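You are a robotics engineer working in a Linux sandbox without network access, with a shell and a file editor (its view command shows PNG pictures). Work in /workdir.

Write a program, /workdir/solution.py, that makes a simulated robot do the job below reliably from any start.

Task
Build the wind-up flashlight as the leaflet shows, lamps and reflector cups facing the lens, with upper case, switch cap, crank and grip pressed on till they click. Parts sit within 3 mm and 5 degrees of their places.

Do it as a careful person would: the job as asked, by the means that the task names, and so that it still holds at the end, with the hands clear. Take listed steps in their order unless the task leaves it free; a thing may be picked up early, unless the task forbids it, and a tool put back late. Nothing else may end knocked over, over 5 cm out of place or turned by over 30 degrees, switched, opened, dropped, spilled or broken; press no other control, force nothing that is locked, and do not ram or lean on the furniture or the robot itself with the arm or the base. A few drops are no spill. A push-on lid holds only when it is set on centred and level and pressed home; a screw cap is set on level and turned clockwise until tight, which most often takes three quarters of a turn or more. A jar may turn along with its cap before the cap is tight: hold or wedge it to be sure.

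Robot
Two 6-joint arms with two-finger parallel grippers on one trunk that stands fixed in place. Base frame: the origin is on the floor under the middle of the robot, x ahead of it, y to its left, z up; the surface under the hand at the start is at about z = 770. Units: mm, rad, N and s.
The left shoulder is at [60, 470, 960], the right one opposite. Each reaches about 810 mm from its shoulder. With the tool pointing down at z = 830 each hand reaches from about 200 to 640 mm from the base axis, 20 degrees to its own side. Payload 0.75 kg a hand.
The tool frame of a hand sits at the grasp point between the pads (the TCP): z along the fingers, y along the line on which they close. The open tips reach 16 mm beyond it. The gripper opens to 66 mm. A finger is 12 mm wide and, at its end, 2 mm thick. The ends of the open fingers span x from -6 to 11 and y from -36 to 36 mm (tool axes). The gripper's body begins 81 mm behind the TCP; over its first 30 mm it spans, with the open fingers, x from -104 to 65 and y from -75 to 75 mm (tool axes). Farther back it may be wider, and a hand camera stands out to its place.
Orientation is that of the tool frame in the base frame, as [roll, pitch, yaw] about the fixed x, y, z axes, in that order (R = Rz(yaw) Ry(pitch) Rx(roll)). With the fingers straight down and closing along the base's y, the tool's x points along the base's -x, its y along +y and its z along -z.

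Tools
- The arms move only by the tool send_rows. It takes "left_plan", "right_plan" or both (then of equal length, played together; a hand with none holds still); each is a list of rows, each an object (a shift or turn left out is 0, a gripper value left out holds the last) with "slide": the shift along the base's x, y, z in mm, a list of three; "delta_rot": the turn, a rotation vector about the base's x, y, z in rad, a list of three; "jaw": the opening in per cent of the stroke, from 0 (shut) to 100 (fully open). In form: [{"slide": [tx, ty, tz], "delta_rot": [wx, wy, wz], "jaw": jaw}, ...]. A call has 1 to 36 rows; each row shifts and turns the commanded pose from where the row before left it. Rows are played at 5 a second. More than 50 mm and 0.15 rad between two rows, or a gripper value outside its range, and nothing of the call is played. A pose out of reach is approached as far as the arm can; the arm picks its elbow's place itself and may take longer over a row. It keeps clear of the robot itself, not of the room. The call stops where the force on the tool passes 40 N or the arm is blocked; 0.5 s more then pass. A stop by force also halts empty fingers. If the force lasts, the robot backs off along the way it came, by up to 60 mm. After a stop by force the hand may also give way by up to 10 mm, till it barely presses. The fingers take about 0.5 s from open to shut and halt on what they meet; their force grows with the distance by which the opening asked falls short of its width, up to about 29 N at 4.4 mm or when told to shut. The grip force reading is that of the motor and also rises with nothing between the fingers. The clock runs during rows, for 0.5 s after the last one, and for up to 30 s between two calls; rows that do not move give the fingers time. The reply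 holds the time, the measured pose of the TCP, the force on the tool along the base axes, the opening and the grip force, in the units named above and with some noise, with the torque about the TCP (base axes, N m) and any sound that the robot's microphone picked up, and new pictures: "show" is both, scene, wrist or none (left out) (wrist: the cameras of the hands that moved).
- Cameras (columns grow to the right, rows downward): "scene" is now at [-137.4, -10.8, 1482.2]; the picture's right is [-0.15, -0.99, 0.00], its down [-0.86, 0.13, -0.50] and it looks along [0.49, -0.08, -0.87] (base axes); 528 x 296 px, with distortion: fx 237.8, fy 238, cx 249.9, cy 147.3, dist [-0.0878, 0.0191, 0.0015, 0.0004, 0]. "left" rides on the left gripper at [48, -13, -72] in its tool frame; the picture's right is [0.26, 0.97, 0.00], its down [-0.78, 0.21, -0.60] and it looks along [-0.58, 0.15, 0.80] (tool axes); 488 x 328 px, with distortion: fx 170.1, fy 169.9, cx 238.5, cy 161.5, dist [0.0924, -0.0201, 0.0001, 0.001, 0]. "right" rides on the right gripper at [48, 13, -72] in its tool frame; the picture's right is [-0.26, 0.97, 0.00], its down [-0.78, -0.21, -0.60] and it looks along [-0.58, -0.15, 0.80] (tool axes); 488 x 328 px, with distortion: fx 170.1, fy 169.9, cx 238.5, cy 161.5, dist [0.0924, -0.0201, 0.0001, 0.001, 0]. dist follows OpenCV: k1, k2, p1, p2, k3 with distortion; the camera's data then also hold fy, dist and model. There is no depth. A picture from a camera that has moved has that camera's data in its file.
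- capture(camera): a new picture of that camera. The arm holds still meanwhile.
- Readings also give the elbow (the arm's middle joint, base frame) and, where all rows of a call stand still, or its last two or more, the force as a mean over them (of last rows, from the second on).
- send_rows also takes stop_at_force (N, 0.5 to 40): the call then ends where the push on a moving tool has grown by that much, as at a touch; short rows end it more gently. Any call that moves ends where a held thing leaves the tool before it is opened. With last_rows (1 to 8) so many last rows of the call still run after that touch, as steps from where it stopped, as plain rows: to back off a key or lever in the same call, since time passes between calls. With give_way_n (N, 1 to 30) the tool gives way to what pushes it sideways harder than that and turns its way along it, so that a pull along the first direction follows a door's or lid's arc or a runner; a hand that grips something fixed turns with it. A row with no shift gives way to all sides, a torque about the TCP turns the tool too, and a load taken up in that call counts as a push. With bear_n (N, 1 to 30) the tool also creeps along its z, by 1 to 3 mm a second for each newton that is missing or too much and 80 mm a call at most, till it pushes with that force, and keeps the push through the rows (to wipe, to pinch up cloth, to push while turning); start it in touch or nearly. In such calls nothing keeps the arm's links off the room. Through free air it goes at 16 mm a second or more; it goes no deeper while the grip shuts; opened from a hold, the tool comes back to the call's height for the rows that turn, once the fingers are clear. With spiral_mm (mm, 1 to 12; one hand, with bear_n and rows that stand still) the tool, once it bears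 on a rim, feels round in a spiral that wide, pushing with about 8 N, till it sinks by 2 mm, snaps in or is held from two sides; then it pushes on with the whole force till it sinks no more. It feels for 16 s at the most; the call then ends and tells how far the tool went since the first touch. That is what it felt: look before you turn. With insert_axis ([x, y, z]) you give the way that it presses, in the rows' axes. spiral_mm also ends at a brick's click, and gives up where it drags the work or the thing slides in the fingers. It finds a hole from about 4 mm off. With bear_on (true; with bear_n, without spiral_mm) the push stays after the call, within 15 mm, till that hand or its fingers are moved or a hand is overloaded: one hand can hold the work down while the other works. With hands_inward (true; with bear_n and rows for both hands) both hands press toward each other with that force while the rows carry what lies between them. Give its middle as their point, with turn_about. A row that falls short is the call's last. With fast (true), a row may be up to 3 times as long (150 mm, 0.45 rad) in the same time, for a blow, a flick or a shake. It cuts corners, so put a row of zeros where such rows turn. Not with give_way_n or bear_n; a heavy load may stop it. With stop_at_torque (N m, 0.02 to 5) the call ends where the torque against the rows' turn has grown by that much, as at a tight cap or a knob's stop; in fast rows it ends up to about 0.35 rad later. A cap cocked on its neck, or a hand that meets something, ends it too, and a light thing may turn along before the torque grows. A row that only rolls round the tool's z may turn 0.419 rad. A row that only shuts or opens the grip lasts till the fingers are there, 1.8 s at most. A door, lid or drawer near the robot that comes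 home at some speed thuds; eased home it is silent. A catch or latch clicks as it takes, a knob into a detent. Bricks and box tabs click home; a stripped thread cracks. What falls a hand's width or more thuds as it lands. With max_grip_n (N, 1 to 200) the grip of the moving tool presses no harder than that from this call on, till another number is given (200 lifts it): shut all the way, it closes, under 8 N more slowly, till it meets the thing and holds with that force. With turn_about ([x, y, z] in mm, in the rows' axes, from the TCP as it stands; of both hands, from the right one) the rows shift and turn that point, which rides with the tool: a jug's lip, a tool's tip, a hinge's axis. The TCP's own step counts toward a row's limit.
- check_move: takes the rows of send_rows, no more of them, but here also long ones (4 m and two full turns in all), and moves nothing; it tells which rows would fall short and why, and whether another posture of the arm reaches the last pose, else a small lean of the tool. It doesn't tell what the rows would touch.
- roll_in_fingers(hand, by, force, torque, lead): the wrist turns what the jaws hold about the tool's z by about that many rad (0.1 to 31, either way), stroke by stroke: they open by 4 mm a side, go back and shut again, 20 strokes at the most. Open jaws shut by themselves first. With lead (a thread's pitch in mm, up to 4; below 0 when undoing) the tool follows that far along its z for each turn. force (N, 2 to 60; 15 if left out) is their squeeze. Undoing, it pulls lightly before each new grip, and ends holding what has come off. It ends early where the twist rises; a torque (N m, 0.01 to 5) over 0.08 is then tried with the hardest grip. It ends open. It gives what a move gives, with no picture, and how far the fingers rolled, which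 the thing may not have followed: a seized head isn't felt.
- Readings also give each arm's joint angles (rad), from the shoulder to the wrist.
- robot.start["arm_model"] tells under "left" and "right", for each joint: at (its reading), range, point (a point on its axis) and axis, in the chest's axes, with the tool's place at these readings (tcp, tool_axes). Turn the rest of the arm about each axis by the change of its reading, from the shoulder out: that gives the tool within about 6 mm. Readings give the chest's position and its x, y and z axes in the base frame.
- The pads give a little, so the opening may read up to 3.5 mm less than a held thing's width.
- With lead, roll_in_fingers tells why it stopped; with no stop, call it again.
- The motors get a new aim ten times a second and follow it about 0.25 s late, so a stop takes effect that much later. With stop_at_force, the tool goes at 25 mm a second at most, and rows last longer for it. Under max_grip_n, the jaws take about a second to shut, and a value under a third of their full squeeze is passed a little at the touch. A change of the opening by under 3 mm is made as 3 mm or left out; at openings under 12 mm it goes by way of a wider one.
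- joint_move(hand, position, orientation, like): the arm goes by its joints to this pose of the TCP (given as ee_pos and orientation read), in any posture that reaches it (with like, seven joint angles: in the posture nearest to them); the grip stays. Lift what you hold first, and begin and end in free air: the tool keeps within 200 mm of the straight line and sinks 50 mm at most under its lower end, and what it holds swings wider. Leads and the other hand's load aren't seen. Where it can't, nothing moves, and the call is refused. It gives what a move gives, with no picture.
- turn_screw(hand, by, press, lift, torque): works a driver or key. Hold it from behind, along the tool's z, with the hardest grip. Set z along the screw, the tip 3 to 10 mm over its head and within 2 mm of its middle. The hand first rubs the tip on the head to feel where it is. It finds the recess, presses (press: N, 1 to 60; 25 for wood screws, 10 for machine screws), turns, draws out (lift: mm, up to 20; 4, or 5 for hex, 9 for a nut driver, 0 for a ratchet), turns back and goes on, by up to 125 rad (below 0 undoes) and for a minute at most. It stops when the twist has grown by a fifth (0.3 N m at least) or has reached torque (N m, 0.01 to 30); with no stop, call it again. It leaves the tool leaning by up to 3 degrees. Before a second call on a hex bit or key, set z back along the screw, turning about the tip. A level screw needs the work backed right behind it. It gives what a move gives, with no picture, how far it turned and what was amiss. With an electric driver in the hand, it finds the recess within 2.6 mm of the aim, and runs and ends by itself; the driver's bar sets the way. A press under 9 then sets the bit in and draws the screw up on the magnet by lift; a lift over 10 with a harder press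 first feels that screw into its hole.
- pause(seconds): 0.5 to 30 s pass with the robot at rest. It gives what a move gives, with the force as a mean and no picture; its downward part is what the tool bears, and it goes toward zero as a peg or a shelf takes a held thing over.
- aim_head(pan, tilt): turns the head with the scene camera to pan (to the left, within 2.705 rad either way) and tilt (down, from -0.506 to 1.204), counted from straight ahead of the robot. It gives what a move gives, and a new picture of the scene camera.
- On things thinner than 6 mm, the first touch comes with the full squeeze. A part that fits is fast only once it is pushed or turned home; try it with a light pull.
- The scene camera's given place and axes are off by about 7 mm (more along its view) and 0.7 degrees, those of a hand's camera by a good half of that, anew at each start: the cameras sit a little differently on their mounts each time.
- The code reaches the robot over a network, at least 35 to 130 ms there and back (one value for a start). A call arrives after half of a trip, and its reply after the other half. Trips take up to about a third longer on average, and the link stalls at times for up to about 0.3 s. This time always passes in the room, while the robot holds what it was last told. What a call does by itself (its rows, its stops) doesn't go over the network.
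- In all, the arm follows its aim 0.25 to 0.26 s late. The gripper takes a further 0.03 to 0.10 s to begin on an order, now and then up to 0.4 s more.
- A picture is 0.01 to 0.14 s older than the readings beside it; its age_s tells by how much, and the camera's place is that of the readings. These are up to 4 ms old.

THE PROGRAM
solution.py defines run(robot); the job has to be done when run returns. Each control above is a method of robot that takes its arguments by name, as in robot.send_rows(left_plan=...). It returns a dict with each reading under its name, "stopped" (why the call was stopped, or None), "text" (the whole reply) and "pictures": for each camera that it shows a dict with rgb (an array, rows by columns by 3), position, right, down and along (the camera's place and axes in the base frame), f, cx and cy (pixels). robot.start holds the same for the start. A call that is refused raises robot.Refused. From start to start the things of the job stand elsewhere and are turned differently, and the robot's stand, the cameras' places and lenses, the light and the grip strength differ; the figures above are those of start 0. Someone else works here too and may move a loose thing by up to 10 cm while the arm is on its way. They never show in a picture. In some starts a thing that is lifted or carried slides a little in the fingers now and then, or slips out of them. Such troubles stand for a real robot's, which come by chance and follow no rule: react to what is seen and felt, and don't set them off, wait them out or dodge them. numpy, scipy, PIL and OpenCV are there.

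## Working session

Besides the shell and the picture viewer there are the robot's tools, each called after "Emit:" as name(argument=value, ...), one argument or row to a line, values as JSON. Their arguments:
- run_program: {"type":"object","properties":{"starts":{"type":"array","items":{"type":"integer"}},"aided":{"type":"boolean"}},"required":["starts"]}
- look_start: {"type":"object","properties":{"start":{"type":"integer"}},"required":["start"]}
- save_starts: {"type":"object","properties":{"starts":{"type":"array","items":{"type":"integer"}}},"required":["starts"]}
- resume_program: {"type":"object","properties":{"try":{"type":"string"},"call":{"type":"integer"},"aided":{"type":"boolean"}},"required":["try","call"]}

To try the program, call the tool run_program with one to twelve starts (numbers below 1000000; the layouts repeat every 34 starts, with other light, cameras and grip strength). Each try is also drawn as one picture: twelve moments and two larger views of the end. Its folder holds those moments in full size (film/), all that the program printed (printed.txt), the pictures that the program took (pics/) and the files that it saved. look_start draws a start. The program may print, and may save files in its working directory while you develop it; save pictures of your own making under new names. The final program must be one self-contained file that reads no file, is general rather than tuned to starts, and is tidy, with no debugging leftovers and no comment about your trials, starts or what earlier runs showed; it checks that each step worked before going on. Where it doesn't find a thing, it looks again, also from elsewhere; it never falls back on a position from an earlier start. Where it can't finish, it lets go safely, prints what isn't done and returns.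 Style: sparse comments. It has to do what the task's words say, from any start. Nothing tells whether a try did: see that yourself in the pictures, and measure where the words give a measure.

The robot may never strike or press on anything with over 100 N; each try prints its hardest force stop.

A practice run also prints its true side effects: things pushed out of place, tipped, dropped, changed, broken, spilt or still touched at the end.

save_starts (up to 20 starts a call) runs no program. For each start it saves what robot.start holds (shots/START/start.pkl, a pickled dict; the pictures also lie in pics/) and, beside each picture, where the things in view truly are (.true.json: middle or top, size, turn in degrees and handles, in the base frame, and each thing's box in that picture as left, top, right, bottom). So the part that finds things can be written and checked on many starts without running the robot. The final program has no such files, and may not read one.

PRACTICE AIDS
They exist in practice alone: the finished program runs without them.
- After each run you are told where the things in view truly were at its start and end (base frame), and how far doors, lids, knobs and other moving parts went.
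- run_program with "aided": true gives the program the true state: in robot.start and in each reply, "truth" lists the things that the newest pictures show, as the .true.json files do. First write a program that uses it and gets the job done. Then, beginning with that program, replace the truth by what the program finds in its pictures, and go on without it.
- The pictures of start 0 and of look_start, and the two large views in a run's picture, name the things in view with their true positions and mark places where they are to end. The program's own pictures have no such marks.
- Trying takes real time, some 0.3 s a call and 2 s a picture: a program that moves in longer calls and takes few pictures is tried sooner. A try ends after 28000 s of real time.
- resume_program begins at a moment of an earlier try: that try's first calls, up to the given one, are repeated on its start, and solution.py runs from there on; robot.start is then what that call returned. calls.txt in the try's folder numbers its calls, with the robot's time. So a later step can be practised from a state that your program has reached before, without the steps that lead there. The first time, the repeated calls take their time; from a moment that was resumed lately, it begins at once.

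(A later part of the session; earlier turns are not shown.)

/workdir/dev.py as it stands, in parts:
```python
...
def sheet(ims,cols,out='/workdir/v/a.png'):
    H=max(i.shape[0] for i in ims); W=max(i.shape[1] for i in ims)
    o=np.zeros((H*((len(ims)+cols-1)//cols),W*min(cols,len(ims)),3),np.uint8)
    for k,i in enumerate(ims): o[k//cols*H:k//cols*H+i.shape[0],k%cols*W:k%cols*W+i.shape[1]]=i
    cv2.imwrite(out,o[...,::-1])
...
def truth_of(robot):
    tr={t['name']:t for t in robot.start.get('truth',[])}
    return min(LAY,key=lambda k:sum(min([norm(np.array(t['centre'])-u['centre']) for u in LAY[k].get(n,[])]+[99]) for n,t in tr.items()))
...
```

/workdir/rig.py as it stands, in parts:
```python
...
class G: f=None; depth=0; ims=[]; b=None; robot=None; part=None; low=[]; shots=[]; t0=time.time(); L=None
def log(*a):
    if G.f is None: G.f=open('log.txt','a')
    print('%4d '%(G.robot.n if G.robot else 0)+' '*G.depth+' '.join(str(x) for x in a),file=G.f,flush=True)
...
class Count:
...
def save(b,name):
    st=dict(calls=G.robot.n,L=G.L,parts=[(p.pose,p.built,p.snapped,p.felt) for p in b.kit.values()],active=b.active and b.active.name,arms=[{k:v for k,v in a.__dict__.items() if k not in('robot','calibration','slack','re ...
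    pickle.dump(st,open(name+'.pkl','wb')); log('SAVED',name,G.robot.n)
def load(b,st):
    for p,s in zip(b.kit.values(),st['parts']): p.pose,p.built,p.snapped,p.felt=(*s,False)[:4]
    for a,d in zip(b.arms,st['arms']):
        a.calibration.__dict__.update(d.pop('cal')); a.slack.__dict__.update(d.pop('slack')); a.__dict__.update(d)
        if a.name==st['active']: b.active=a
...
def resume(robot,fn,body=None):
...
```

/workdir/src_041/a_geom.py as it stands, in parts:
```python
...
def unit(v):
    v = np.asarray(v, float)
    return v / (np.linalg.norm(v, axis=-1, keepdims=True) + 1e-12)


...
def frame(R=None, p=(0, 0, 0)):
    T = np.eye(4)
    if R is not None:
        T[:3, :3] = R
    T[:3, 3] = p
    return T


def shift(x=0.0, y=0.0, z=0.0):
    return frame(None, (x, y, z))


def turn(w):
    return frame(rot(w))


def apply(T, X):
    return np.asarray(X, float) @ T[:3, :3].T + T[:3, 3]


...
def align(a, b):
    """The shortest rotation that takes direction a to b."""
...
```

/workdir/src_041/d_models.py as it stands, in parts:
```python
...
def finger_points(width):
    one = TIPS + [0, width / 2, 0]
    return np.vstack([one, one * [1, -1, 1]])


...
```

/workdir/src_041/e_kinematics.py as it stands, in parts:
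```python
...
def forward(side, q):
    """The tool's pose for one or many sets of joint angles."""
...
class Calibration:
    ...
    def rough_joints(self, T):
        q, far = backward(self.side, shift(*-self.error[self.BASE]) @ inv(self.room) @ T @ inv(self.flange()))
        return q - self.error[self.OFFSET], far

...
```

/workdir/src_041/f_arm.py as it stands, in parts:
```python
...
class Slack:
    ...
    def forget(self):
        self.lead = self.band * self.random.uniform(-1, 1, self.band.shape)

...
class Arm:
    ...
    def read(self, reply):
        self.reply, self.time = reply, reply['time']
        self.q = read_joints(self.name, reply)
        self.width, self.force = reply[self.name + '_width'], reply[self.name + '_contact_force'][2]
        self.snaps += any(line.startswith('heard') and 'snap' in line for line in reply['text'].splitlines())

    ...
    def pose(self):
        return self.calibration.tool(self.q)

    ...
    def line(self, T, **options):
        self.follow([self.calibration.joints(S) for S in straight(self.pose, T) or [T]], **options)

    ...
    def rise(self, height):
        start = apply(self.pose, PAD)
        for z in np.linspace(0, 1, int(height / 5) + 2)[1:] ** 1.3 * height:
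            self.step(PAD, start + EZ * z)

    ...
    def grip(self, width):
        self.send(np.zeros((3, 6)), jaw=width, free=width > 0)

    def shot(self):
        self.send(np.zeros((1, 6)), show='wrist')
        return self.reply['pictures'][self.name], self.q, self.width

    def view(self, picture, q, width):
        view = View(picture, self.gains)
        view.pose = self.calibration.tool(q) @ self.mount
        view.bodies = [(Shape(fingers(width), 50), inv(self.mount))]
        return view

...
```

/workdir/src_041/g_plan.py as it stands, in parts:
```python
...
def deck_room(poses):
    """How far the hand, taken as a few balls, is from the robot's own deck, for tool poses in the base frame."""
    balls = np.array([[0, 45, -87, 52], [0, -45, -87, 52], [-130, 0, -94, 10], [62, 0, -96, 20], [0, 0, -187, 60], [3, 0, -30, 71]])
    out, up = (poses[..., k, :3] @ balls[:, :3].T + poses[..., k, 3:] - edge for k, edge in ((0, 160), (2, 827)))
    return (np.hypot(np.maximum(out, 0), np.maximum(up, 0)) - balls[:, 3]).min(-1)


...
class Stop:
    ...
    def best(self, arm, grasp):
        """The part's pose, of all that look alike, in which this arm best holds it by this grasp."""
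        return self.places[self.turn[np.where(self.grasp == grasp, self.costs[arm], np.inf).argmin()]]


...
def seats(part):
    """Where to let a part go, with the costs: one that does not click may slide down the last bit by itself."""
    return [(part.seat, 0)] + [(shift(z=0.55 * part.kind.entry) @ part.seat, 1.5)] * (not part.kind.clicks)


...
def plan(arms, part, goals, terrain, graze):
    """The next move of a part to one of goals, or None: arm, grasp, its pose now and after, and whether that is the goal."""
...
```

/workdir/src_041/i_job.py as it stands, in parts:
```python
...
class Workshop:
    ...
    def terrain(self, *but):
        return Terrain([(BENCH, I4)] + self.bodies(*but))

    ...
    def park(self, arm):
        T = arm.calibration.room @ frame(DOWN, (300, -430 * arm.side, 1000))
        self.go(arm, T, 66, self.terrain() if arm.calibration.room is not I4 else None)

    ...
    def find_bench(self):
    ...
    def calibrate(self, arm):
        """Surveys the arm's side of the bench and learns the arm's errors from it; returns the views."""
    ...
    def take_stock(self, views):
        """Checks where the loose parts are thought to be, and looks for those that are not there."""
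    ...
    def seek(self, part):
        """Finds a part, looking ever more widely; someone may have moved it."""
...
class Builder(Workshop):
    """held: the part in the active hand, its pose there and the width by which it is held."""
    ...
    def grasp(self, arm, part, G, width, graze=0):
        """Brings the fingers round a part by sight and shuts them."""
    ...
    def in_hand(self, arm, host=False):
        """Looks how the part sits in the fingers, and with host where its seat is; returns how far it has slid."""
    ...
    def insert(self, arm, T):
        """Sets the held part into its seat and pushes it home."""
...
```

```bash
cd /workdir; cat off.py; cat dev.py | head -80
```

```text
from rig import *
class R0:
    start=pickle.load(open('/workdir/shots/0/start.pkl','rb')); Refused=KeyError; n=0; truth={}
G.robot=R0; G.f=open('/dev/null','w')
def at(run,state,n=None):
    run=run.replace('_','_start'); b=Builder(R0); load(b,pickle.load(open('/workdir/runs/%s/%s.pkl'%(run,state),'rb')))
    b.V={e['n']:e for e in views_of(run)}
    if n:
        for p,(T,bu) in zip(b.kit.values(),b.V[min(k for k in b.V if k>=n)]['parts']): p.pose,p.built=T,bu
    return b
def shows(run,st,lo,hi,name,w=110,both=True,px=300):
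    ims=[]; b=at(run,st)
    for n in [n for n in b.V if lo<=n<=hi]:
        e=b.V[n]; v=view_from(e); p=b.kit[name]; T=e['parts'][list(b.kit).index(name)][0]
        if e['held']: T=e['pose']@inv(e['mount'])@e['held'][1]
        if T is None: T=p.seat
        for sh in ([],[(p.kind.shape,T)])[:1+both]:
            ims.append(overlay(v,sh,v.see(apply(T,p.kind.middle)),(w,w),px/w,str(n),gamma=.8))
    return ims
import glob,pickle,sys,time
for _f in sorted(glob.glob('/workdir/src/*.py')):
    exec(compile(open(_f).read(),_f,'exec'))
np.set_printoptions(suppress=True,linewidth=200,precision=2)
def sheet(ims,cols,out='/workdir/v/a.png'):
    H=max(i.shape[0] for i in ims); W=max(i.shape[1] for i in ims)
    o=np.zeros((H*((len(ims)+cols-1)//cols),W*min(cols,len(ims)),3),np.uint8)
    for k,i in enumerate(ims): o[k//cols*H:k//cols*H+i.shape[0],k%cols*W:k%cols*W+i.shape[1]]=i
    cv2.imwrite(out,o[...,::-1])
def overlay(view,items,centre=None,size=(120,120),s=3,label='',others=(),gamma=1.0,flip=True):
    """items: list of (shape,T)"""
    outs=[Outline(view,sh,T,[b for k,b in enumerate(items) if k!=i]+list(others)) for i,(sh,T) in enumerate(items)]
    if centre is None:
        uv=outs[0].uv; centre=(uv.min(0)+uv.max(0))/2 if len(uv) else view.c
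    x0=np.array(centre)-np.array(size)/2
    g=np.stack(np.meshgrid(np.arange(int(size[0]*s)),np.arange(int(size[1]*s))),-1)/s+x0
    im=(255*(np.clip(view.sample(g),0,255)/255)**gamma).astype(np.uint8)
    for k,o in enumerate(outs):
        for u,b in zip(o.uv,o.border):
            p=np.rint((u-x0)*s).astype(int)
            if 0<=p[0]<im.shape[1] and 0<=p[1]<im.shape[0]:
                im[p[1]:p[1]+(1 if s<4 else 2),p[0]:p[0]+(1 if s<4 else 2)]=[(0,255,0) if b else (0,255,255),(255,0,255),(255,255,0),(255,255,255)][k%4]
    im=im[::-1,::-1].copy() if flip else im
    cv2.putText(im,label,(3,13),0,0.45,(255,255,255),1)
    return im
def bundle(make,P,items,rounds=((4,1),(3,1),(2,1),(1.5,1),(1.5,1)),fixed=(),sig=3.0,step=1.5137,verbose=True,crease=0.5):
    """items: list of dict(views,T,info,[prior],[others],[kw]); make(p,**kw)->pieces. Refines P and each T"""
    names=[k for k in P if k not in fixed]; P=dict(P); P0=dict(P)
    def mk(P,kw): return Shape(make(type('o',(),P),**kw),step)
    for it in items: it.setdefault('prior',it['T'])
    for reach,_ in rounds:
        cache={}; blocks=[]
        for it in items:
            T=it['T']; rows=[]
            for v in it['views']:
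                kw=getattr(v,'kw',it.get('kw',{})); key=repr(kw)
                if key not in cache:
                    sh=mk(P,kw); alt=[]
                    for k in names:
                        for e in (1e-3,-1e-3):
                            a=mk({**P,k:P[k]+e},kw)
                            if len(a.edges(EZ*100+EX*100)[0])==len(sh.edges(EZ*100+EX*100)[0]): break
                        alt.append((a,e))
                    cache[key]=sh,alt
                sh,alt=cache[key]
                o=Outline(v,sh,T,it.get('others',()))
                if 'keep' in it: o.only(it['keep'](o))
                if len(o.uv)<4: continue
                uv,J=edge_rows(o,T); off,st=o.search(uv,reach)
                eye=inv(inv(v.pose)@T)[:3,3]
                Jp=np.array([((a.edges(eye)[0][o.index]-o.X)@T[:3,:3].T*J[:,:3]).sum(1)/e for a,e in alt]).T.reshape(len(J),len(names))
                rows.append((J,Jp,off,st*np.where(o.border,1,crease)*np.minimum(o.length,1.5)))
            blocks.append([np.concatenate(z) for z in zip(*rows)] if rows else None)
        xp=np.zeros(len(names)); xs=[np.zeros(6) for _ in items]
        for width in np.array([1,.6,.4,.3,.25])*reach:
            H=np.eye(len(names))/sig**2; g=-np.array([P[k]-P0[k] for k in names])/sig**2; keep=[]
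            for it,b,x in zip(items,blocks,xs):
                if b is None: keep.append(None); continue
                J,Jp,off,w0=b; res=off-J@x-Jp@xp; w=w0/(1+(res/width)**2)**2/0.5**2
                A=it['info']+J.T@(w[:,None]*J); B=J.T@(w[:,None]*Jp); a=J.T@(w*off)-it['info']@gap(it['T'],it['prior'])
                Ai=np.linalg.inv(A); H+=Jp.T@(w[:,None]*Jp)-B.T@Ai@B; g+=Jp.T@(w*off)-B.T@Ai@a; keep.append((Ai,B,a))
                it['score']=(w0*np.exp(-.5*(res/.6)**2)).sum()/len(w0); it['rms']=np.sqrt((w*res**2).sum()/w.sum()); it['A']=A
            xp=np.linalg.solve(H,g); xs=[k[0]@(k[2]-k[1]@xp) if k else np.zeros(6) for k in keep]
        for it,x in zip(items,xs): it['T']=nudge(it['T'],x)
        for k,d in zip(names,xp): P[k]=float(P[k]+d)
    sd=np.sqrt(np.diag(np.linalg.inv(H)))
    if verbose: print(', '.join('%s=%.2f(%.2f)'%(k,P[k],s) for k,s in zip(names,sd))); print('score',np.array([it.get('score',0) for it in items]),'rms',np.mean([it.get('rms',0) for it in items]))
    return P
def tool_of(r,h): return frame(Rotation.from_euler('xyz',r[h+'_orientation']).as_matrix(),r[h+'_ee_pos'])
def obj(P): return type('o',(),P)
def mount_of(L,h,n=12):
    """camera pose in the true tool frame from the fingers"""
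    E=[e for e in L if h in e['r'].get('pictures',{}) and e['r'][h+'_width']>64]
    E=E[::max(1,len(E)//n)]; V=[]
    Cs=[inv(tool_of(e['r'],h))@View(e['r']['pictures'][h]).pose for e in E]
    C=nudge(Cs[0],np.mean([gap(c,Cs[0]) for c in Cs],0))
    for e in E:
        v=View(e['r']['pictures'][h]); v.pose=C; V.append(v)
    sh=Shape(fingers(65.9)[0:4])
    best=max((Fit(V[:3],sh,shift(0,0,z),spread(4,.5),reaches=(8,5,3,2),prior=np.eye(4)) for z in(-6,0,6)),key=lambda f:f.score)
```

```bash
cd /workdir; cat src/e_kinematics.py | sed -n 1,128p
```

```text
# ---------------------------------------------------------------- kinematics

JOINTS = [0, 1, 3, 4, 5, 6]
LOWEST = np.array([-3.05, -1.81, 0.035, -3.05, -1.83, -3.05])
HIGHEST = np.array([3.05, 1.22, 3.10, 3.05, 2.19, 3.05])
ELBOW, FOREARM, HAND = np.array([59.6, 0, 300]), 300.0, 199.8
UPPER, KINK = norm(ELBOW), np.arctan2(ELBOW[0], ELBOW[2])
DOWN, MAT_LEVER = np.diag([-1.0, 1, -1]), 250.0


def shoulder(side):
    return np.array([60.0, -470 * side, 960])


def chain(side, q):
    """The frames of the six joints and of the tool, and the Jacobian. side: 1 right, -1 left."""
    axes = [EZ * side, EY, EY, EZ * side, EY, EZ * side]
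    T, frames = shift(*shoulder(side)), []
    for axis, a, link in zip(axes, q, (0, ELBOW, 0, EZ * FOREARM, 0, EZ * HAND)):
        frames.append(T @ turn(axis * a))
        T = frames[-1] @ frame(None, link)
    frames = np.array(frames + [T])
    axes = np.einsum('nij,nj->ni', frames[:6, :3, :3], axes)
    return frames, np.c_[np.cross(axes, T[:3, 3] - frames[:6, :3, 3]), axes].T


def forward(side, q):
    """The tool's pose for one or many sets of joint angles."""
    a = np.reshape(q, (-1, 6)) * [side, 1, 1, side, 1, side]
    upper = Rotation.from_euler('ZY', a[:, :2])
    fore = upper * Rotation.from_euler('Y', a[:, 2:3])
    hand = fore * Rotation.from_euler('ZYZ', a[:, 3:])
    T = np.tile(np.eye(4), (len(a), 1, 1))
    T[:, :3, :3] = hand.as_matrix()
    T[:, :3, 3] = shoulder(side) + upper.apply(ELBOW) + fore.apply(EZ * FOREARM) + hand.apply(EZ * HAND)
    return T.reshape(np.shape(q)[:-1] + (4, 4))


def backward(side, T):
    """Joint angles for one or many tool poses, and the distances from the shoulder to the wrist."""
    R = T[..., :3, :3]
    w = T[..., :3, 3] - HAND * R[..., 2] - shoulder(side)
    waist, out, far = np.arctan2(w[..., 1], w[..., 0]), np.hypot(w[..., 0], w[..., 1]), np.linalg.norm(w, axis=-1)
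    span, line = np.minimum(far, 600), np.arctan2(out, w[..., 2])
    a, b = (line + s * np.arccos(np.clip((near ** 2 + span ** 2 - other ** 2) / (2 * near * span), -1, 1))
            for s, near, other in ((-1, UPPER, FOREARM), (1, FOREARM, UPPER)))
    c, s, cb, sb = np.cos(waist), np.sin(waist), np.cos(b), np.sin(b)
    M = np.moveaxis(np.array([[c * cb, s * cb, -sb], [-s, c, 0 * c], [c * sb, s * sb, cb]]), (0, 1), (-2, -1)) @ R
    q = [side * waist, a - KINK, b - a + KINK, side * np.arctan2(M[..., 1, 2], M[..., 0, 2]),
         np.arccos(np.clip(M[..., 2, 2], -1, 1)), side * np.arctan2(M[..., 2, 1], -M[..., 2, 0])]
    return np.stack(q, -1), far


def read_joints(name, reply):
    """The coarse joint readings, refined by the finer reading of the tool's place."""
    side = 1 if name == 'right' else -1
    q = np.array(reply[name + '_joint angles'])[JOINTS]
    frames, J = chain(side, q)
    T = frame(Rotation.from_euler('xyz', reply[name + '_orientation']).as_matrix(), reply[name + '_ee_pos'])
    w = np.repeat([0.07, 0.0012], 3) ** -2.0
    return q + np.linalg.solve(J.T @ (w[:, None] * J) + np.eye(6) / 0.0005 ** 2, J.T @ (w * gap(T, frames[6])))


class Calibration:
    """What the readings of one arm miss, learnt from its pictures of the bench by a Kalman filter."""
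    OFFSET, LOCAL, FLANGE, BASE = slice(0, 6), slice(6, 12), slice(12, 18), slice(18, 21)
    SIGMA = np.r_[0.02, 0.015, 0.015, [0.035] * 3, [0.001] * 3, [0.002] * 3, [0.5] * 3, [0.004] * 3, 12, 12, 1]

    def __init__(self, side):
        self.side, self.error, self.doubt = side, np.zeros(21), np.diag(self.SIGMA ** 2)
        self.error[self.FLANGE][:3] = 3.4, 0, -1.0
        self.last, self.room = None, I4

    def flange(self):
        return nudge(np.eye(4), self.error[self.FLANGE])

    def tool(self, q, about=None):
        """The true pose of the tool over the bench at readings q; with about, also how that point moves with the errors."""
        e = self.error
        frames, J = chain(self.side, q + e[self.OFFSET] + e[self.LOCAL])
        T = self.room @ shift(*e[self.BASE]) @ frames[6] @ self.flange()
        if about is None:
            return T
        H = np.c_[J, J, np.kron(np.eye(2), frames[6, :3, :3]), np.eye(6, 3)]
        H[:3] += np.cross(H[3:].T, apply(inv(self.room), about) - frames[6, :3, 3] - e[self.BASE]).T
        return T, np.kron(np.eye(2), self.room[:3, :3]) @ H

    def rough_joints(self, T):
        q, far = backward(self.side, shift(*-self.error[self.BASE]) @ inv(self.room) @ T @ inv(self.flange()))
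        return q - self.error[self.OFFSET], far

    def joints(self, T):
        q = self.rough_joints(T)[0]
        for _ in range(3):
            q = q + wrap(self.rough_joints(T)[0] - self.rough_joints(self.tool(q))[0])
        return q

    def loosen(self, mm):
        """Allows for the mat, which lies loose, having been pushed and turned by about so much."""
        lever = inv(self.room)[:3, 3] - shoulder(self.side) - self.error[self.BASE]
        ways = np.zeros((21, 3))
        ways[self.BASE] = np.c_[EX, EY, np.cross(lever, EZ) / MAT_LEVER]
        ways[0, 2] = self.side / MAT_LEVER
        self.doubt = self.doubt + mm ** 2 * ways @ ways.T

    def expect(self, q, about):
        """The tool's pose at q and its covariance about a point. Local errors fade as the joints move."""
        if self.last is not None:
            keep = np.ones(21)
            keep[self.LOCAL] = np.exp(-np.abs(q - self.last) / 0.3 - norm(q - self.last) / 0.8 - 0.02)
            self.error *= keep
            self.doubt = self.doubt * np.outer(keep, keep) + np.diag((1 - keep ** 2) * self.SIGMA ** 2)
        self.last = q
        T, H = self.tool(q, about)
        return T, H @ self.doubt @ H.T + np.diag([0.15] * 3 + [0.001] * 3) ** 2

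    def learn(self, q, about, T, doubt):
        """Takes in the tool's pose T at q with its covariance, as found by a fit that began with expect()."""
        for turn_no in range(2):
            guess, H = self.tool(q, about)
            if not turn_no:
                before = H @ self.doubt @ H.T + np.diag([0.15] * 3 + [0.001] * 3) ** 2
                gain = self.doubt @ H.T @ inv(before)
            lever = shift(*apply(inv(T), about))
            self.error = self.error + gain @ gap(T @ lever, guess @ lever)
        self.doubt = self.doubt - gain @ (before - doubt) @ gain.T
```

```bash
cd /workdir; cat > solution.py <<'E'
import sys; sys.path.insert(0,'/workdir'); import rig
from rig import *
def run(robot):
    G.robot=Count(robot); G.L=int(truth_of(robot)); b=Builder(G.robot)
    b.find_bench(); b.take_stock(sum((b.calibrate(a) for a in b.arms),[]))
    p=b.kit['upper case']; b.seek(p); L,R=b.arms
    p.dislike[1]+=20
    k,g,p.pose,T,last=plan(b.arms,p,seats(p),b.terrain(p),0)
    b.grasp(L,p,p.kind.grasps[g],56); p.pose=None; L.rise(20); b.in_hand(L)
    H=b.held[1]; save(b,'held'); out=[]
    for up in (0.1,0.5,-0.4):
        z=unit([1,0,up]); best=None
        for a in np.arange(0,360,15)*DEG:
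            C=frame(rot(z*a)@align(-EZ,z),(-50,-100,250)); T=C@inv(H); q,far=L.calibration.rough_joints(T)
            spare=min((q-LOWEST).min(),(HIGHEST-q).min()); c=np.abs(q-L.q).max()+(spare<0.1)*100+(far>580)*100
            if best is None or c<best[0]: best=c,T,C
        log('show',best[0]); b.go(L,best[1],None,b.terrain()); C=L.pose@H
        for d,tx in ((unit([1,0,up+.1]),0),(unit([1,0,up+.1]),50),(unit([1,-.5,up+.3]),50),(unit([1,.4,up+.3]),50),(unit([1,0,up+.6]),50)):
            tgt=apply(C,(tx,0,8)); best=None
            for a in np.arange(0,360,15)*DEG:
                cam=frame(rot(-d*a)@align(EZ,-d),tgt+d*135)@turn(EX*-0.25); T=cam@inv(R.mount); q,far=R.calibration.rough_joints(T)
                spare=min((q-LOWEST).min(),(HIGHEST-q).min())
                X=apply(inv(C)@T,np.vstack([finger_points(66),BODY]))
                c=np.abs(q-R.q).max()+(spare<0.1)*100+(far>580)*100+100*(X[:,2].max()>-15)+100*(apply(T,BODY)[:,2].min()<70)+100*(deck_room(forward(1,q))<20)
                if best is None or c<best[0]: best=c,T
            log('look',best[0])
            if best[0]<50:
                b.go(R,shift(*d*40)@best[1],66,None); R.line(best[1]); sh=R.shot(); v=R.view(*sh)
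                out.append(dict(rgb=sh[0]['rgb'],pic={**sh[0]},pose=v.pose,C=C,gains=R.gains)); pickle.dump(out,open('inside.pkl','wb'))
                R.line(shift(*d*40)@best[1])
        b.park(R)
E
```

```text
(no output)
```

Emit:
run_program(
  starts=[107],
  aided=true,
)

```text
start 107: the program crashed; ended at 196 s after 70 calls; force stops 0; side effects: none; picture: runs/042_start107/film.png
truly, at the start (base frame, mm): dynamo middle [296.0, 77.0, 791.0], turned 65.0 degrees; storage cell middle [256.0, -48.0, 789.0], turned 39.0 degrees; storage cell middle [408.0, 295.0, 780.0], turned 170.0 degrees; small gear middle [373.0, 116.0, 788.0], turned -169.0 degrees; middle gear middle [352.0, 232.0, 786.0], turned -155.0 degrees; drive gear middle [469.0, 111.0, 792.0], turned 12.0 degrees; lamp board middle [420.0, -165.0, 794.0], turned -90.0 degrees; triple reflector middle [260.0, -130.0, 794.0], turned -76.0 degrees; front lens middle [420.0, -225.0, 794.0], turned -90.0 degrees; upper case middle [310.0, -30.0, 792.0], turned -90.0 degrees; winding crank middle [338.0, -227.0, 786.0], turned -59.0 degrees; crank grip middle [413.0, -285.0, 786.0], turned -144.0 degrees; assembly board middle [360.0, -30.0, 779.0], turned -90.0 degrees; lower case middle [420.0, -30.0, 796.0], turned -90.0 degrees; flashlight leaflet middle [616.0, 113.0, 903.0], turned -93.0 degrees; flat battery box middle [558.0, -235.0, 791.0], turned -81.0 degrees
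truly, at the end (base frame, mm): dynamo middle [296.0, 77.0, 791.0], turned 65.0 degrees; storage cell middle [256.0, -48.0, 789.0], turned 39.0 degrees; storage cell middle [408.0, 295.0, 780.0], turned 170.0 degrees; small gear middle [373.0, 116.0, 788.0], turned -169.0 degrees; middle gear middle [352.0, 232.0, 786.0], turned -155.0 degrees; drive gear middle [469.0, 111.0, 792.0], turned 12.0 degrees; lamp board middle [420.0, -165.0, 794.0], turned -90.0 degrees; triple reflector middle [260.0, -130.0, 794.0], turned -76.0 degrees; front lens middle [420.0, -225.0, 794.0], turned -90.0 degrees; upper case middle [309.0, -27.0, 792.0], turned -90.0 degrees; switch cap middle [254.0, -319.0, 774.0], turned -14.0 degrees; winding crank middle [338.0, -227.0, 786.0], turned -59.0 degrees; crank grip middle [413.0, -284.0, 786.0], turned 126.0 degrees; assembly board middle [360.0, -30.0, 779.0], turned -90.0 degrees; lower case middle [420.0, -30.0, 796.0], turned -90.0 degrees; flashlight leaflet middle [616.0, 113.0, 903.0], turned -93.0 degrees
Traceback (most recent call last):
  File "solution.py", line 17, in run
    log('show',best[0]); b.go(L,best[1],None,b.terrain()); C=L.pose@H
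                         ~~~~^^^^^^^^^^^^^^^^^^^^^^^^^^^^
  File "/workdir/src/i_job.py", line 82, in go
    arm.travel(T, lambda S: terrain.lift(shift(z=-spare) @ S, points) if terrain else 0, jaw)
    ~~~~~~~~~~^^^^^^^^^^^^^^^^^^^^^^^^^^^^^^^^^^^^^^^^^^^^^^^^^^^^^^^^^^^^^^^^^^^^^^^^^^^^^^^
  File "/workdir/src/f_arm.py", line 187, in travel
    self.follow([joints(S) for S in up + poses + [end] + straight(end, T)], jaw=jaw, jaw_step=len(up))
    ~~~~~~~~~~~^^^^^^^^^^^^^^^^^^^^^^^^^^^^^^^^^^^^^^^^^^^^^^^^^^^^^^^^^^^^^^^^^^^^^^^^^^^^^^^^^^^^^^^
  File "/workdir/src/f_arm.py", line 123, in follow
    self.aim(path + leads, **options)
    ~~~~~~~~^^^^^^^^^^^^^^^^^^^^^^^^^
  File "/workdir/src/f_arm.py", line 88, in aim
    return self.send(list(map(gap, poses[1:], poses)), np.diff(aims, axis=0), **options)
           ~~~~~~~~~^^^^^^^^^^^^^^^^^^^^^^^^^^^^^^^^^^^^^^^^^^^^^^^^^^^^^^^^^^^^^^^^^^^^
  File "/workdir/rig.py", line 64, in send
    try: return _send(self,steps,*a,**o)
                ~~~~~^^^^^^^^^^^^^^^^^^^
  File "/workdir/src/f_arm.py", line 110, in send
    raise Trouble(stopped)
dev.Trouble: stopped in row 1 (left hand): the held thing left the tool; the commanded pose is now the measured one
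```

```bash
cd /workdir; cat > solution.py <<'E'
import sys; sys.path.insert(0,'/workdir'); import rig
from rig import *
def body(b):
    for a in b.arms: a.read(b.robot.start); a.slack.forget()
    p=b.kit['upper case']; L,R=b.arms; L.grip(66); p.pose=shift(-3,-111,0.5)
    b.seek(p)
    p.dislike[1]+=20
    k,g,p.pose,T,last=plan(b.arms,p,seats(p),b.terrain(p),0)
    b.grasp(L,p,p.kind.grasps[g],56); p.pose=None; L.rise(20); b.in_hand(L)
    H=b.held[1]; save(b,'held'); out=[]
    for up in (0.1,0.5,-0.4):
        z=unit([1,0,up]); best=None
        for a in np.arange(0,360,15)*DEG:
            C=frame(rot(z*a)@align(-EZ,z),(-50,-100,250)); T=C@inv(H); q,far=L.calibration.rough_joints(T)
            spare=min((q-LOWEST).min(),(HIGHEST-q).min()); c=np.abs(q-L.q).max()+(spare<0.1)*100+(far>580)*100
            if best is None or c<best[0]: best=c,T,C
        log('show',best[0]); b.go(L,best[1],None,b.terrain()); C=L.pose@H
        for d,tx in ((unit([1,0,up+.1]),0),(unit([1,0,up+.1]),50),(unit([1,-.5,up+.3]),50),(unit([1,.4,up+.3]),50),(unit([1,0,up+.6]),50)):
            tgt=apply(C,(tx,0,8)); best=None
            for a in np.arange(0,360,15)*DEG:
                cam=frame(rot(-d*a)@align(EZ,-d),tgt+d*135)@turn(EX*-0.25); T=cam@inv(R.mount); q,far=R.calibration.rough_joints(T)
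                spare=min((q-LOWEST).min(),(HIGHEST-q).min())
                X=apply(inv(C)@T,np.vstack([finger_points(66),BODY]))
                c=np.abs(q-R.q).max()+(spare<0.1)*100+(far>580)*100+100*(X[:,2].max()>-15)+100*(apply(T,BODY)[:,2].min()<70)+100*(deck_room(forward(1,q))<20)
                if best is None or c<best[0]: best=c,T
            log('look',best[0])
            if best[0]<50:
              try:
                b.go(R,shift(*d*40)@best[1],66,None); R.line(best[1]); sh=R.shot(); v=R.view(*sh)
                out.append(dict(rgb=sh[0]['rgb'],pic={**sh[0]},pose=v.pose,C=C,gains=R.gains)); pickle.dump(out,open('inside.pkl','wb'))
                R.line(shift(*d*40)@best[1])
              except Trouble as e: log(e)
        b.park(R)
def run(robot):
    st=pickle.load(open('/workdir/runs/042_start107/held.pkl','rb')); st['calls']=70; pickle.dump(st,open('st.pkl','wb'))
    Builder.withdraw=lambda s:None
    rig.resume(robot,'st.pkl',body)
E
```

```text
(no output)
```

Emit:
resume_program(
  try="042_start107",
  call=70,
  aided=true,
)

```text
start 107: the program ran to its end; ended at 382 s after 100 calls; force stops 0; side effects: wt cover is still touched; picture: runs/043_start107/film.png
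truly, at the start (base frame, mm): dynamo middle [296.0, 77.0, 791.0], turned 65.0 degrees; storage cell middle [256.0, -48.0, 789.0], turned 39.0 degrees; storage cell middle [408.0, 295.0, 780.0], turned 170.0 degrees; small gear middle [373.0, 116.0, 788.0], turned -169.0 degrees; middle gear middle [352.0, 232.0, 786.0], turned -155.0 degrees; drive gear middle [469.0, 111.0, 792.0], turned 12.0 degrees; lamp board middle [420.0, -165.0, 794.0], turned -90.0 degrees; triple reflector middle [260.0, -130.0, 794.0], turned -76.0 degrees; front lens middle [420.0, -225.0, 794.0], turned -90.0 degrees; upper case middle [310.0, -30.0, 792.0], turned -90.0 degrees; winding crank middle [338.0, -227.0, 786.0], turned -59.0 degrees; crank grip middle [413.0, -285.0, 786.0], turned -144.0 degrees; assembly board middle [360.0, -30.0, 779.0], turned -90.0 degrees; lower case middle [420.0, -30.0, 796.0], turned -90.0 degrees; flashlight leaflet middle [616.0, 113.0, 903.0], turned -93.0 degrees; flat battery box middle [558.0, -235.0, 791.0], turned -81.0 degrees
truly, at the end (base frame, mm): dynamo middle [296.0, 77.0, 791.0], turned 65.0 degrees; storage cell middle [256.0, -48.0, 789.0], turned 39.0 degrees; storage cell middle [408.0, 295.0, 780.0], turned 170.0 degrees; small gear middle [373.0, 116.0, 788.0], turned -169.0 degrees; middle gear middle [352.0, 232.0, 786.0], turned -155.0 degrees; drive gear middle [469.0, 111.0, 792.0], turned 12.0 degrees; lamp board middle [420.0, -165.0, 794.0], turned -90.0 degrees; triple reflector middle [260.0, -130.0, 794.0], turned -76.0 degrees; front lens middle [420.0, -225.0, 794.0], turned -90.0 degrees; upper case middle [322.0, 32.0, 1043.0], turned 6.0 degrees; switch cap middle [254.0, -319.0, 774.0], turned -14.0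 degrees; winding crank middle [338.0, -227.0, 786.0], turned -59.0 degrees; crank grip middle [413.0, -284.0, 786.0], turned 126.0 degrees; assembly board middle [360.0, -30.0, 779.0], turned -90.0 degrees; lower case middle [420.0, -30.0, 796.0], turned -90.0 degrees; test battery box middle [542.0, -380.0, 791.0], turned -95.0 degrees
 calls 170 real 325 cpu 15
```

```bash
cd /workdir; cat > t59.py <<'E'
from off import *
O=pickle.load(open('runs/043_start107/inside.pkl','rb')); print(len(O))
ims=[]
for k,o in enumerate(O):
    im=(255*(np.asarray(o['rgb'])/255.)**0.45).astype(np.uint8)[::-1,::-1].copy(); cv2.putText(im,str(k),(5,20),0,.7,(255,255,0),2); ims.append(im)
sheet(ims,3)
E
python t59.py
```

```text
15
```

View /workdir/v/a.png

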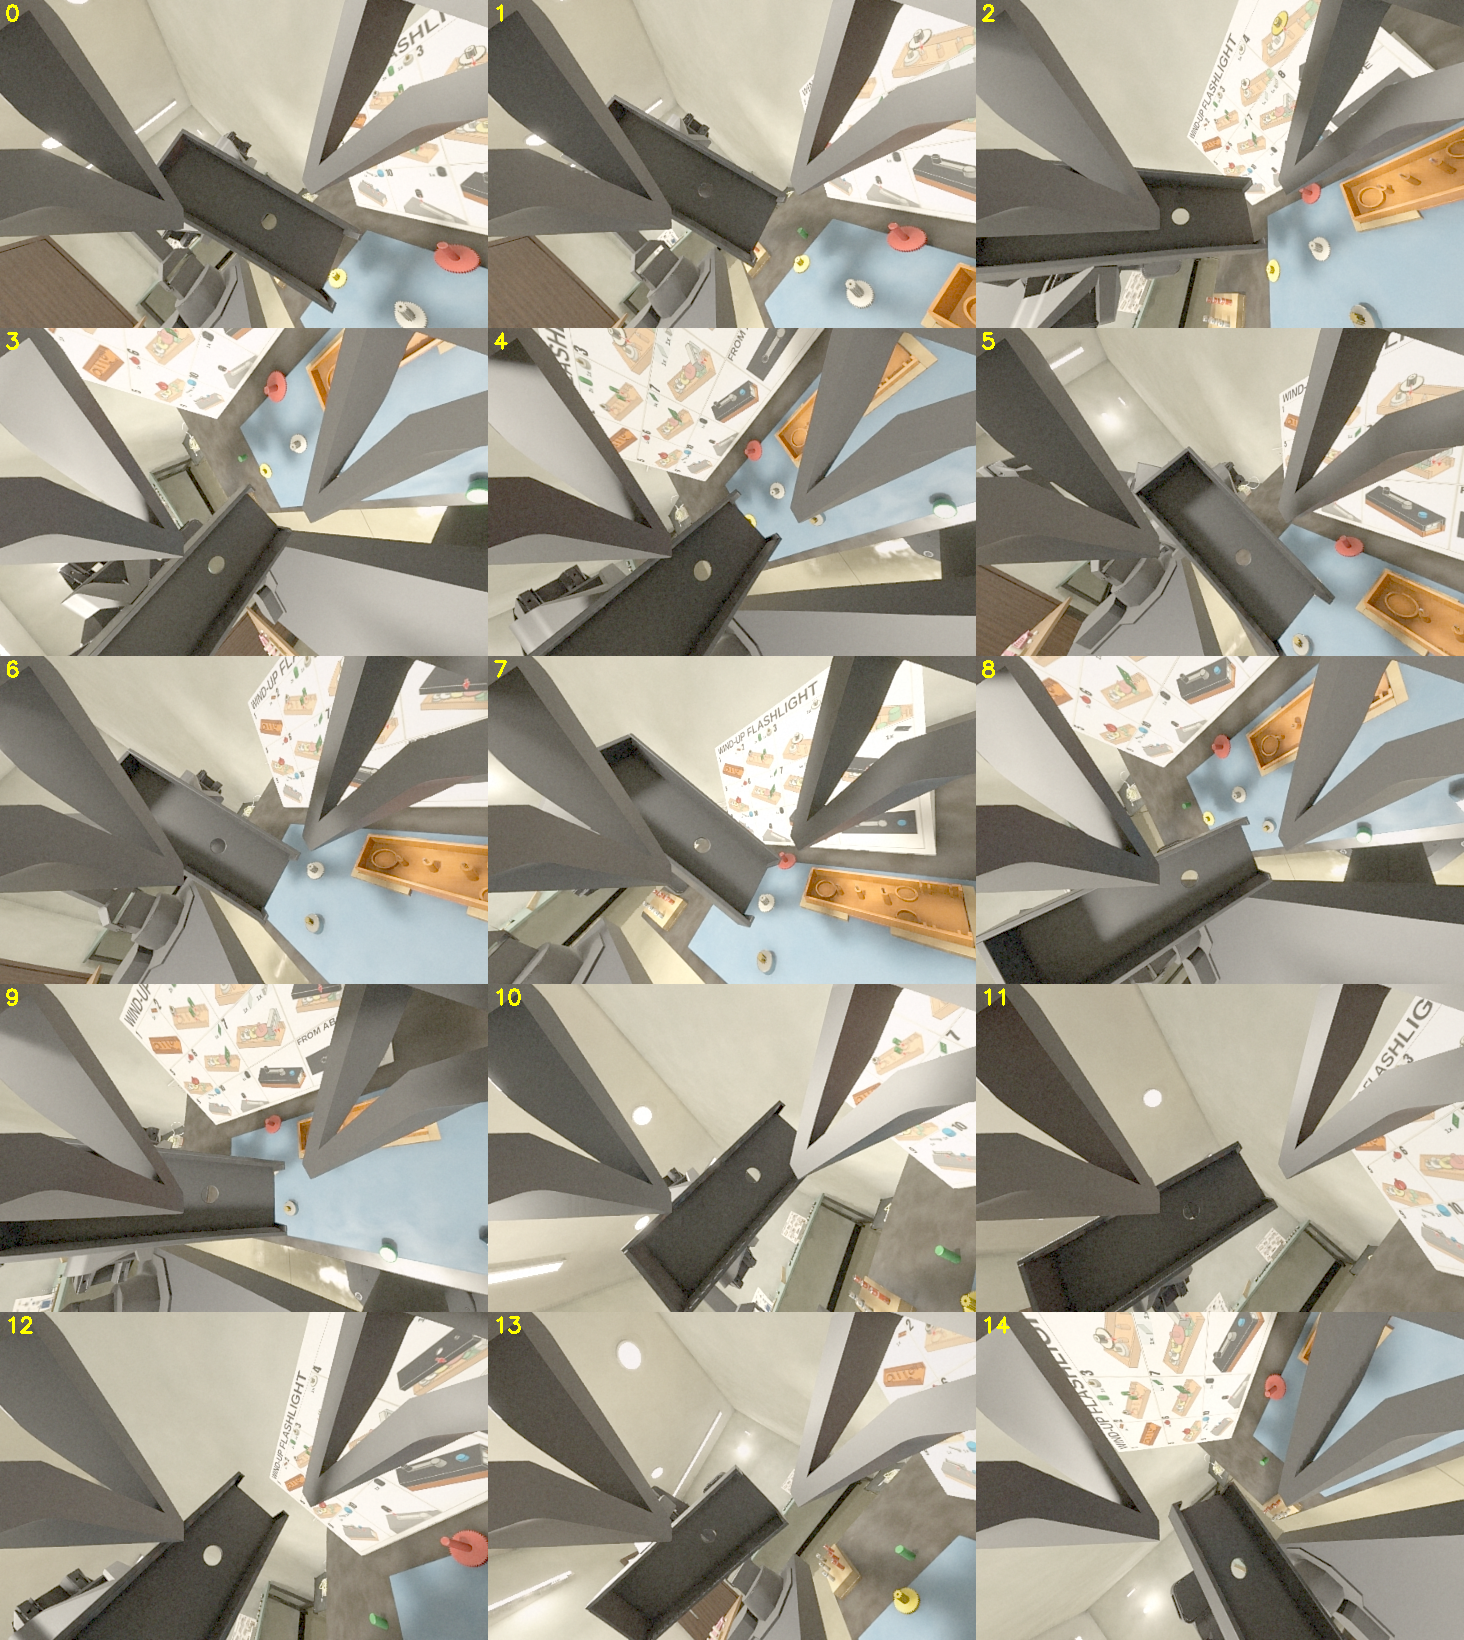

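```bash
cd /workdir; cat > lq.sh <<'E'
python lv.py $1 $2 $3 1 | grep -v " ease \|~ track\|~ locate\|~ refit\|~ confirms\|~ grasp\|SAVED\|^[0-9]* ! " | awk '{k=$2 $3; if(k=="~in_hand" && p==k && n==$1) next; p=k; n=$1; print}' | cut -c1-${4:-165}
E
sh lq.sh 041_106 524 800
```

```text
530 ~ inspect upper case sup 0.04/0.18 n1445 at 2.1,-106.0,13.4 t0.7  TRUE -19.0,-79.0,13.0 t0
530 ~ right_way_round upper case sup 0.18/0.18 n1196 at 16.5,-78.5,13.6 t0 margin 4.29
530 < inspect True upper case@16.5,-78.5,13.6 t0 TRUE -19.0,-79.0,13.0 t0
530 > grasp left upper case@16.5,-78.5,13.6 t0 T(-0.4,0.0,24.0 l0) . 0.00
537 l lower 15.8,-78.7,20.6 z 20.6|2 19.1|1 17.9|2 14.1|1 11.3|1 8.0|1 > 15.4,-79.1 w61.9
546 l grip 16.5,-79.2,10.3 z 10.3|0 > 16.5,-79.2 w54.7
552 ~ in_hand upper case sup 0.17/0.18 n337 at 2.1,-0.6,72.9 t0.5  TRUE 37.0,0.0,72.0 t1
554 ~ in_hand upper case sup 0.21/0.18 n337 at -0.6,-1.6,54.1 t0.4  TRUE 35.0,-1.0,53.0 t1
554 > descend left 50.0,0.0,24.8 49.7,-0.4,20.1 -0.00
559 l lower -0.0,-1.2,43.3 z 43.3|2 41.1|1 36.7|1 35.7|1 34.1|1 32.6|3 30.1|2 28.9|5 28.9|7 > -0.1,-1.0 w54.7
567 < descend True
568 l push 0.4,-0.4,28.3 z 28.3|11 28.3|8 28.1|14 27.9|18 27.8|24 27.8|22 27.7|27 27.4|33 27.6|27 27.9|19 28.1|14 28.3|3 > 0.3,-1.0 w54.7
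579 < push False
580 l grip 0.6,-1.3,28.2 z 28.2|0 > 0.6,-1.3 w58.8
590 < track True upper case@0.1,-0.3,34.1 t0 TRUE 36.0,0.0,33.0 t0 mis 0.5,1.3,0.5
590 > press upper case@0.1,-0.3,34.1 t0
602 l lower 0.1,-0.3,41.7 z 41.7|2 41.4|8 > 0.9,0.5 w0.0
604 l push 1.1,0.5,41.4 z 41.4|7 41.3|9 41.1|14 41.1|16 40.8|24 40.8|24 40.6|31 40.6|31 40.6|32 40.4|33 41.0|20 41.1|11 41.5|7 > -0.7,-2.2 w0.0
616 < push False
623 < press True
629 < track True upper case@-0.4,-2.6,33.8 t0 TRUE 34.0,-2.0,33.0 t0 mis 1.6,1.0,0.6
629 > grasp left upper case@-0.4,-2.6,33.8 t0 T(-2.9,0.0,23.7 l15) . 0.00
637 l lower 0.7,-2.0,43.1 z 43.1|2 39.3|1 36.6|2 33.8|2 32.9|1 32.8|-0 29.6|1 > 0.4,-4.6 w61.9
646 l grip 0.4,-2.4,28.5 z 28.5|2 > 0.4,-2.4 w55.2
653 ~ in_hand upper case sup 0.30/0.18 n303 at -1.7,-1.2,70.7 t0.1  TRUE 33.0,-1.0,70.0 t1
655 ~ in_hand upper case sup 0.27/0.18 n304 at 0.3,-2.9,53.1 t0.4  TRUE 35.0,-3.0,52.0 t0
655 > descend left -44.4,0.1,36.5 49.7,-1.0,20.0 0.00
662 l lower 0.5,-1.1,43.6 z 43.6|0 43.5|0 39.8|-0 36.1|0 33.6|1 33.0|2 30.9|1 28.5|4 28.5|6 > 1.3,-1.9 w55.2
670 < descend True
671 l push 1.8,-1.8,28.2 z 28.2|9 28.2|10 28.1|16 28.0|18 27.7|21 27.2|26 26.9|30 26.7|31 26.6|33 27.0|15 27.3|7 > 0.2,-1.4 w55.0
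681 < push False
684 l grip -2.4,-3.6,24.1 z 24.1|1 > -2.4,-3.6 w59.0
700 < track True upper case@-0.9,-2.2,33.8 t0 TRUE 34.0,-2.0,33.0 t0 mis 1.4,1.0,0.4
700 > press upper case@-0.9,-2.2,33.8 t0
711 l lower 0.1,-1.3,43.0 z 43.0|1 41.5|4 41.5|6 41.4|6 41.2|9 > -0.1,-1.7 w0.0
716 l push -0.0,-1.6,41.4 z 41.4|6 41.3|7 41.0|16 40.9|17 40.8|24 40.8|25 40.7|29 40.7|29 40.6|33 40.6|33 41.1|21 41.2|12 41.4|9 41.9|2 > 0.2,-1.4 w0.0
729 < push False
733 < press True
739 < track True upper case@-1.0,-1.9,34.1 t0 TRUE 34.0,-2.0,33.0 t0 mis 1.4,1.3,0.3
739 > grasp right upper case@-1.0,-1.9,34.1 t0 T(24.6,0.0,23.2 l23) . 0.00
748 r lower 17.1,-2.6,39.1 z 39.1|1 37.5|2 35.6|2 35.4|2 31.8|1 31.3|1 29.5|2 > 17.5,-1.3 w61.9
755 r grip 17.5,-1.3,29.4 z 29.4|4 > 17.5,-1.3 w55.2
762 ~ in_hand upper case sup 0.21/0.18 n363 at 0.7,-1.0,72.9 t0.3  TRUE 35.0,-2.0,72.0 t0
764 ~ in_hand upper case sup 0.27/0.18 n362 at -0.3,0.8,53.1 t0.5  TRUE 34.0,0.0,53.0 t0
764 > descend right 33.2,0.0,11.6 49.8,-0.7,20.0 0.00
771 r lower 17.3,-0.1,45.4 z 45.4|1 43.5|5 43.0|6 > 16.8,-0.1 w55.2
780 r lower 16.7,1.6,45.5 z 45.5|-0 43.0|1 43.1|4 42.1|6 42.6|7 > 15.8,1.3 w55.2
794 r lower 17.8,-2.4,43.2 z 43.2|-0 41.8|0 38.5|-0 37.7|2 35.5|2 32.3|4 31.9|4 > 17.1,-2.5 w55.2
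```

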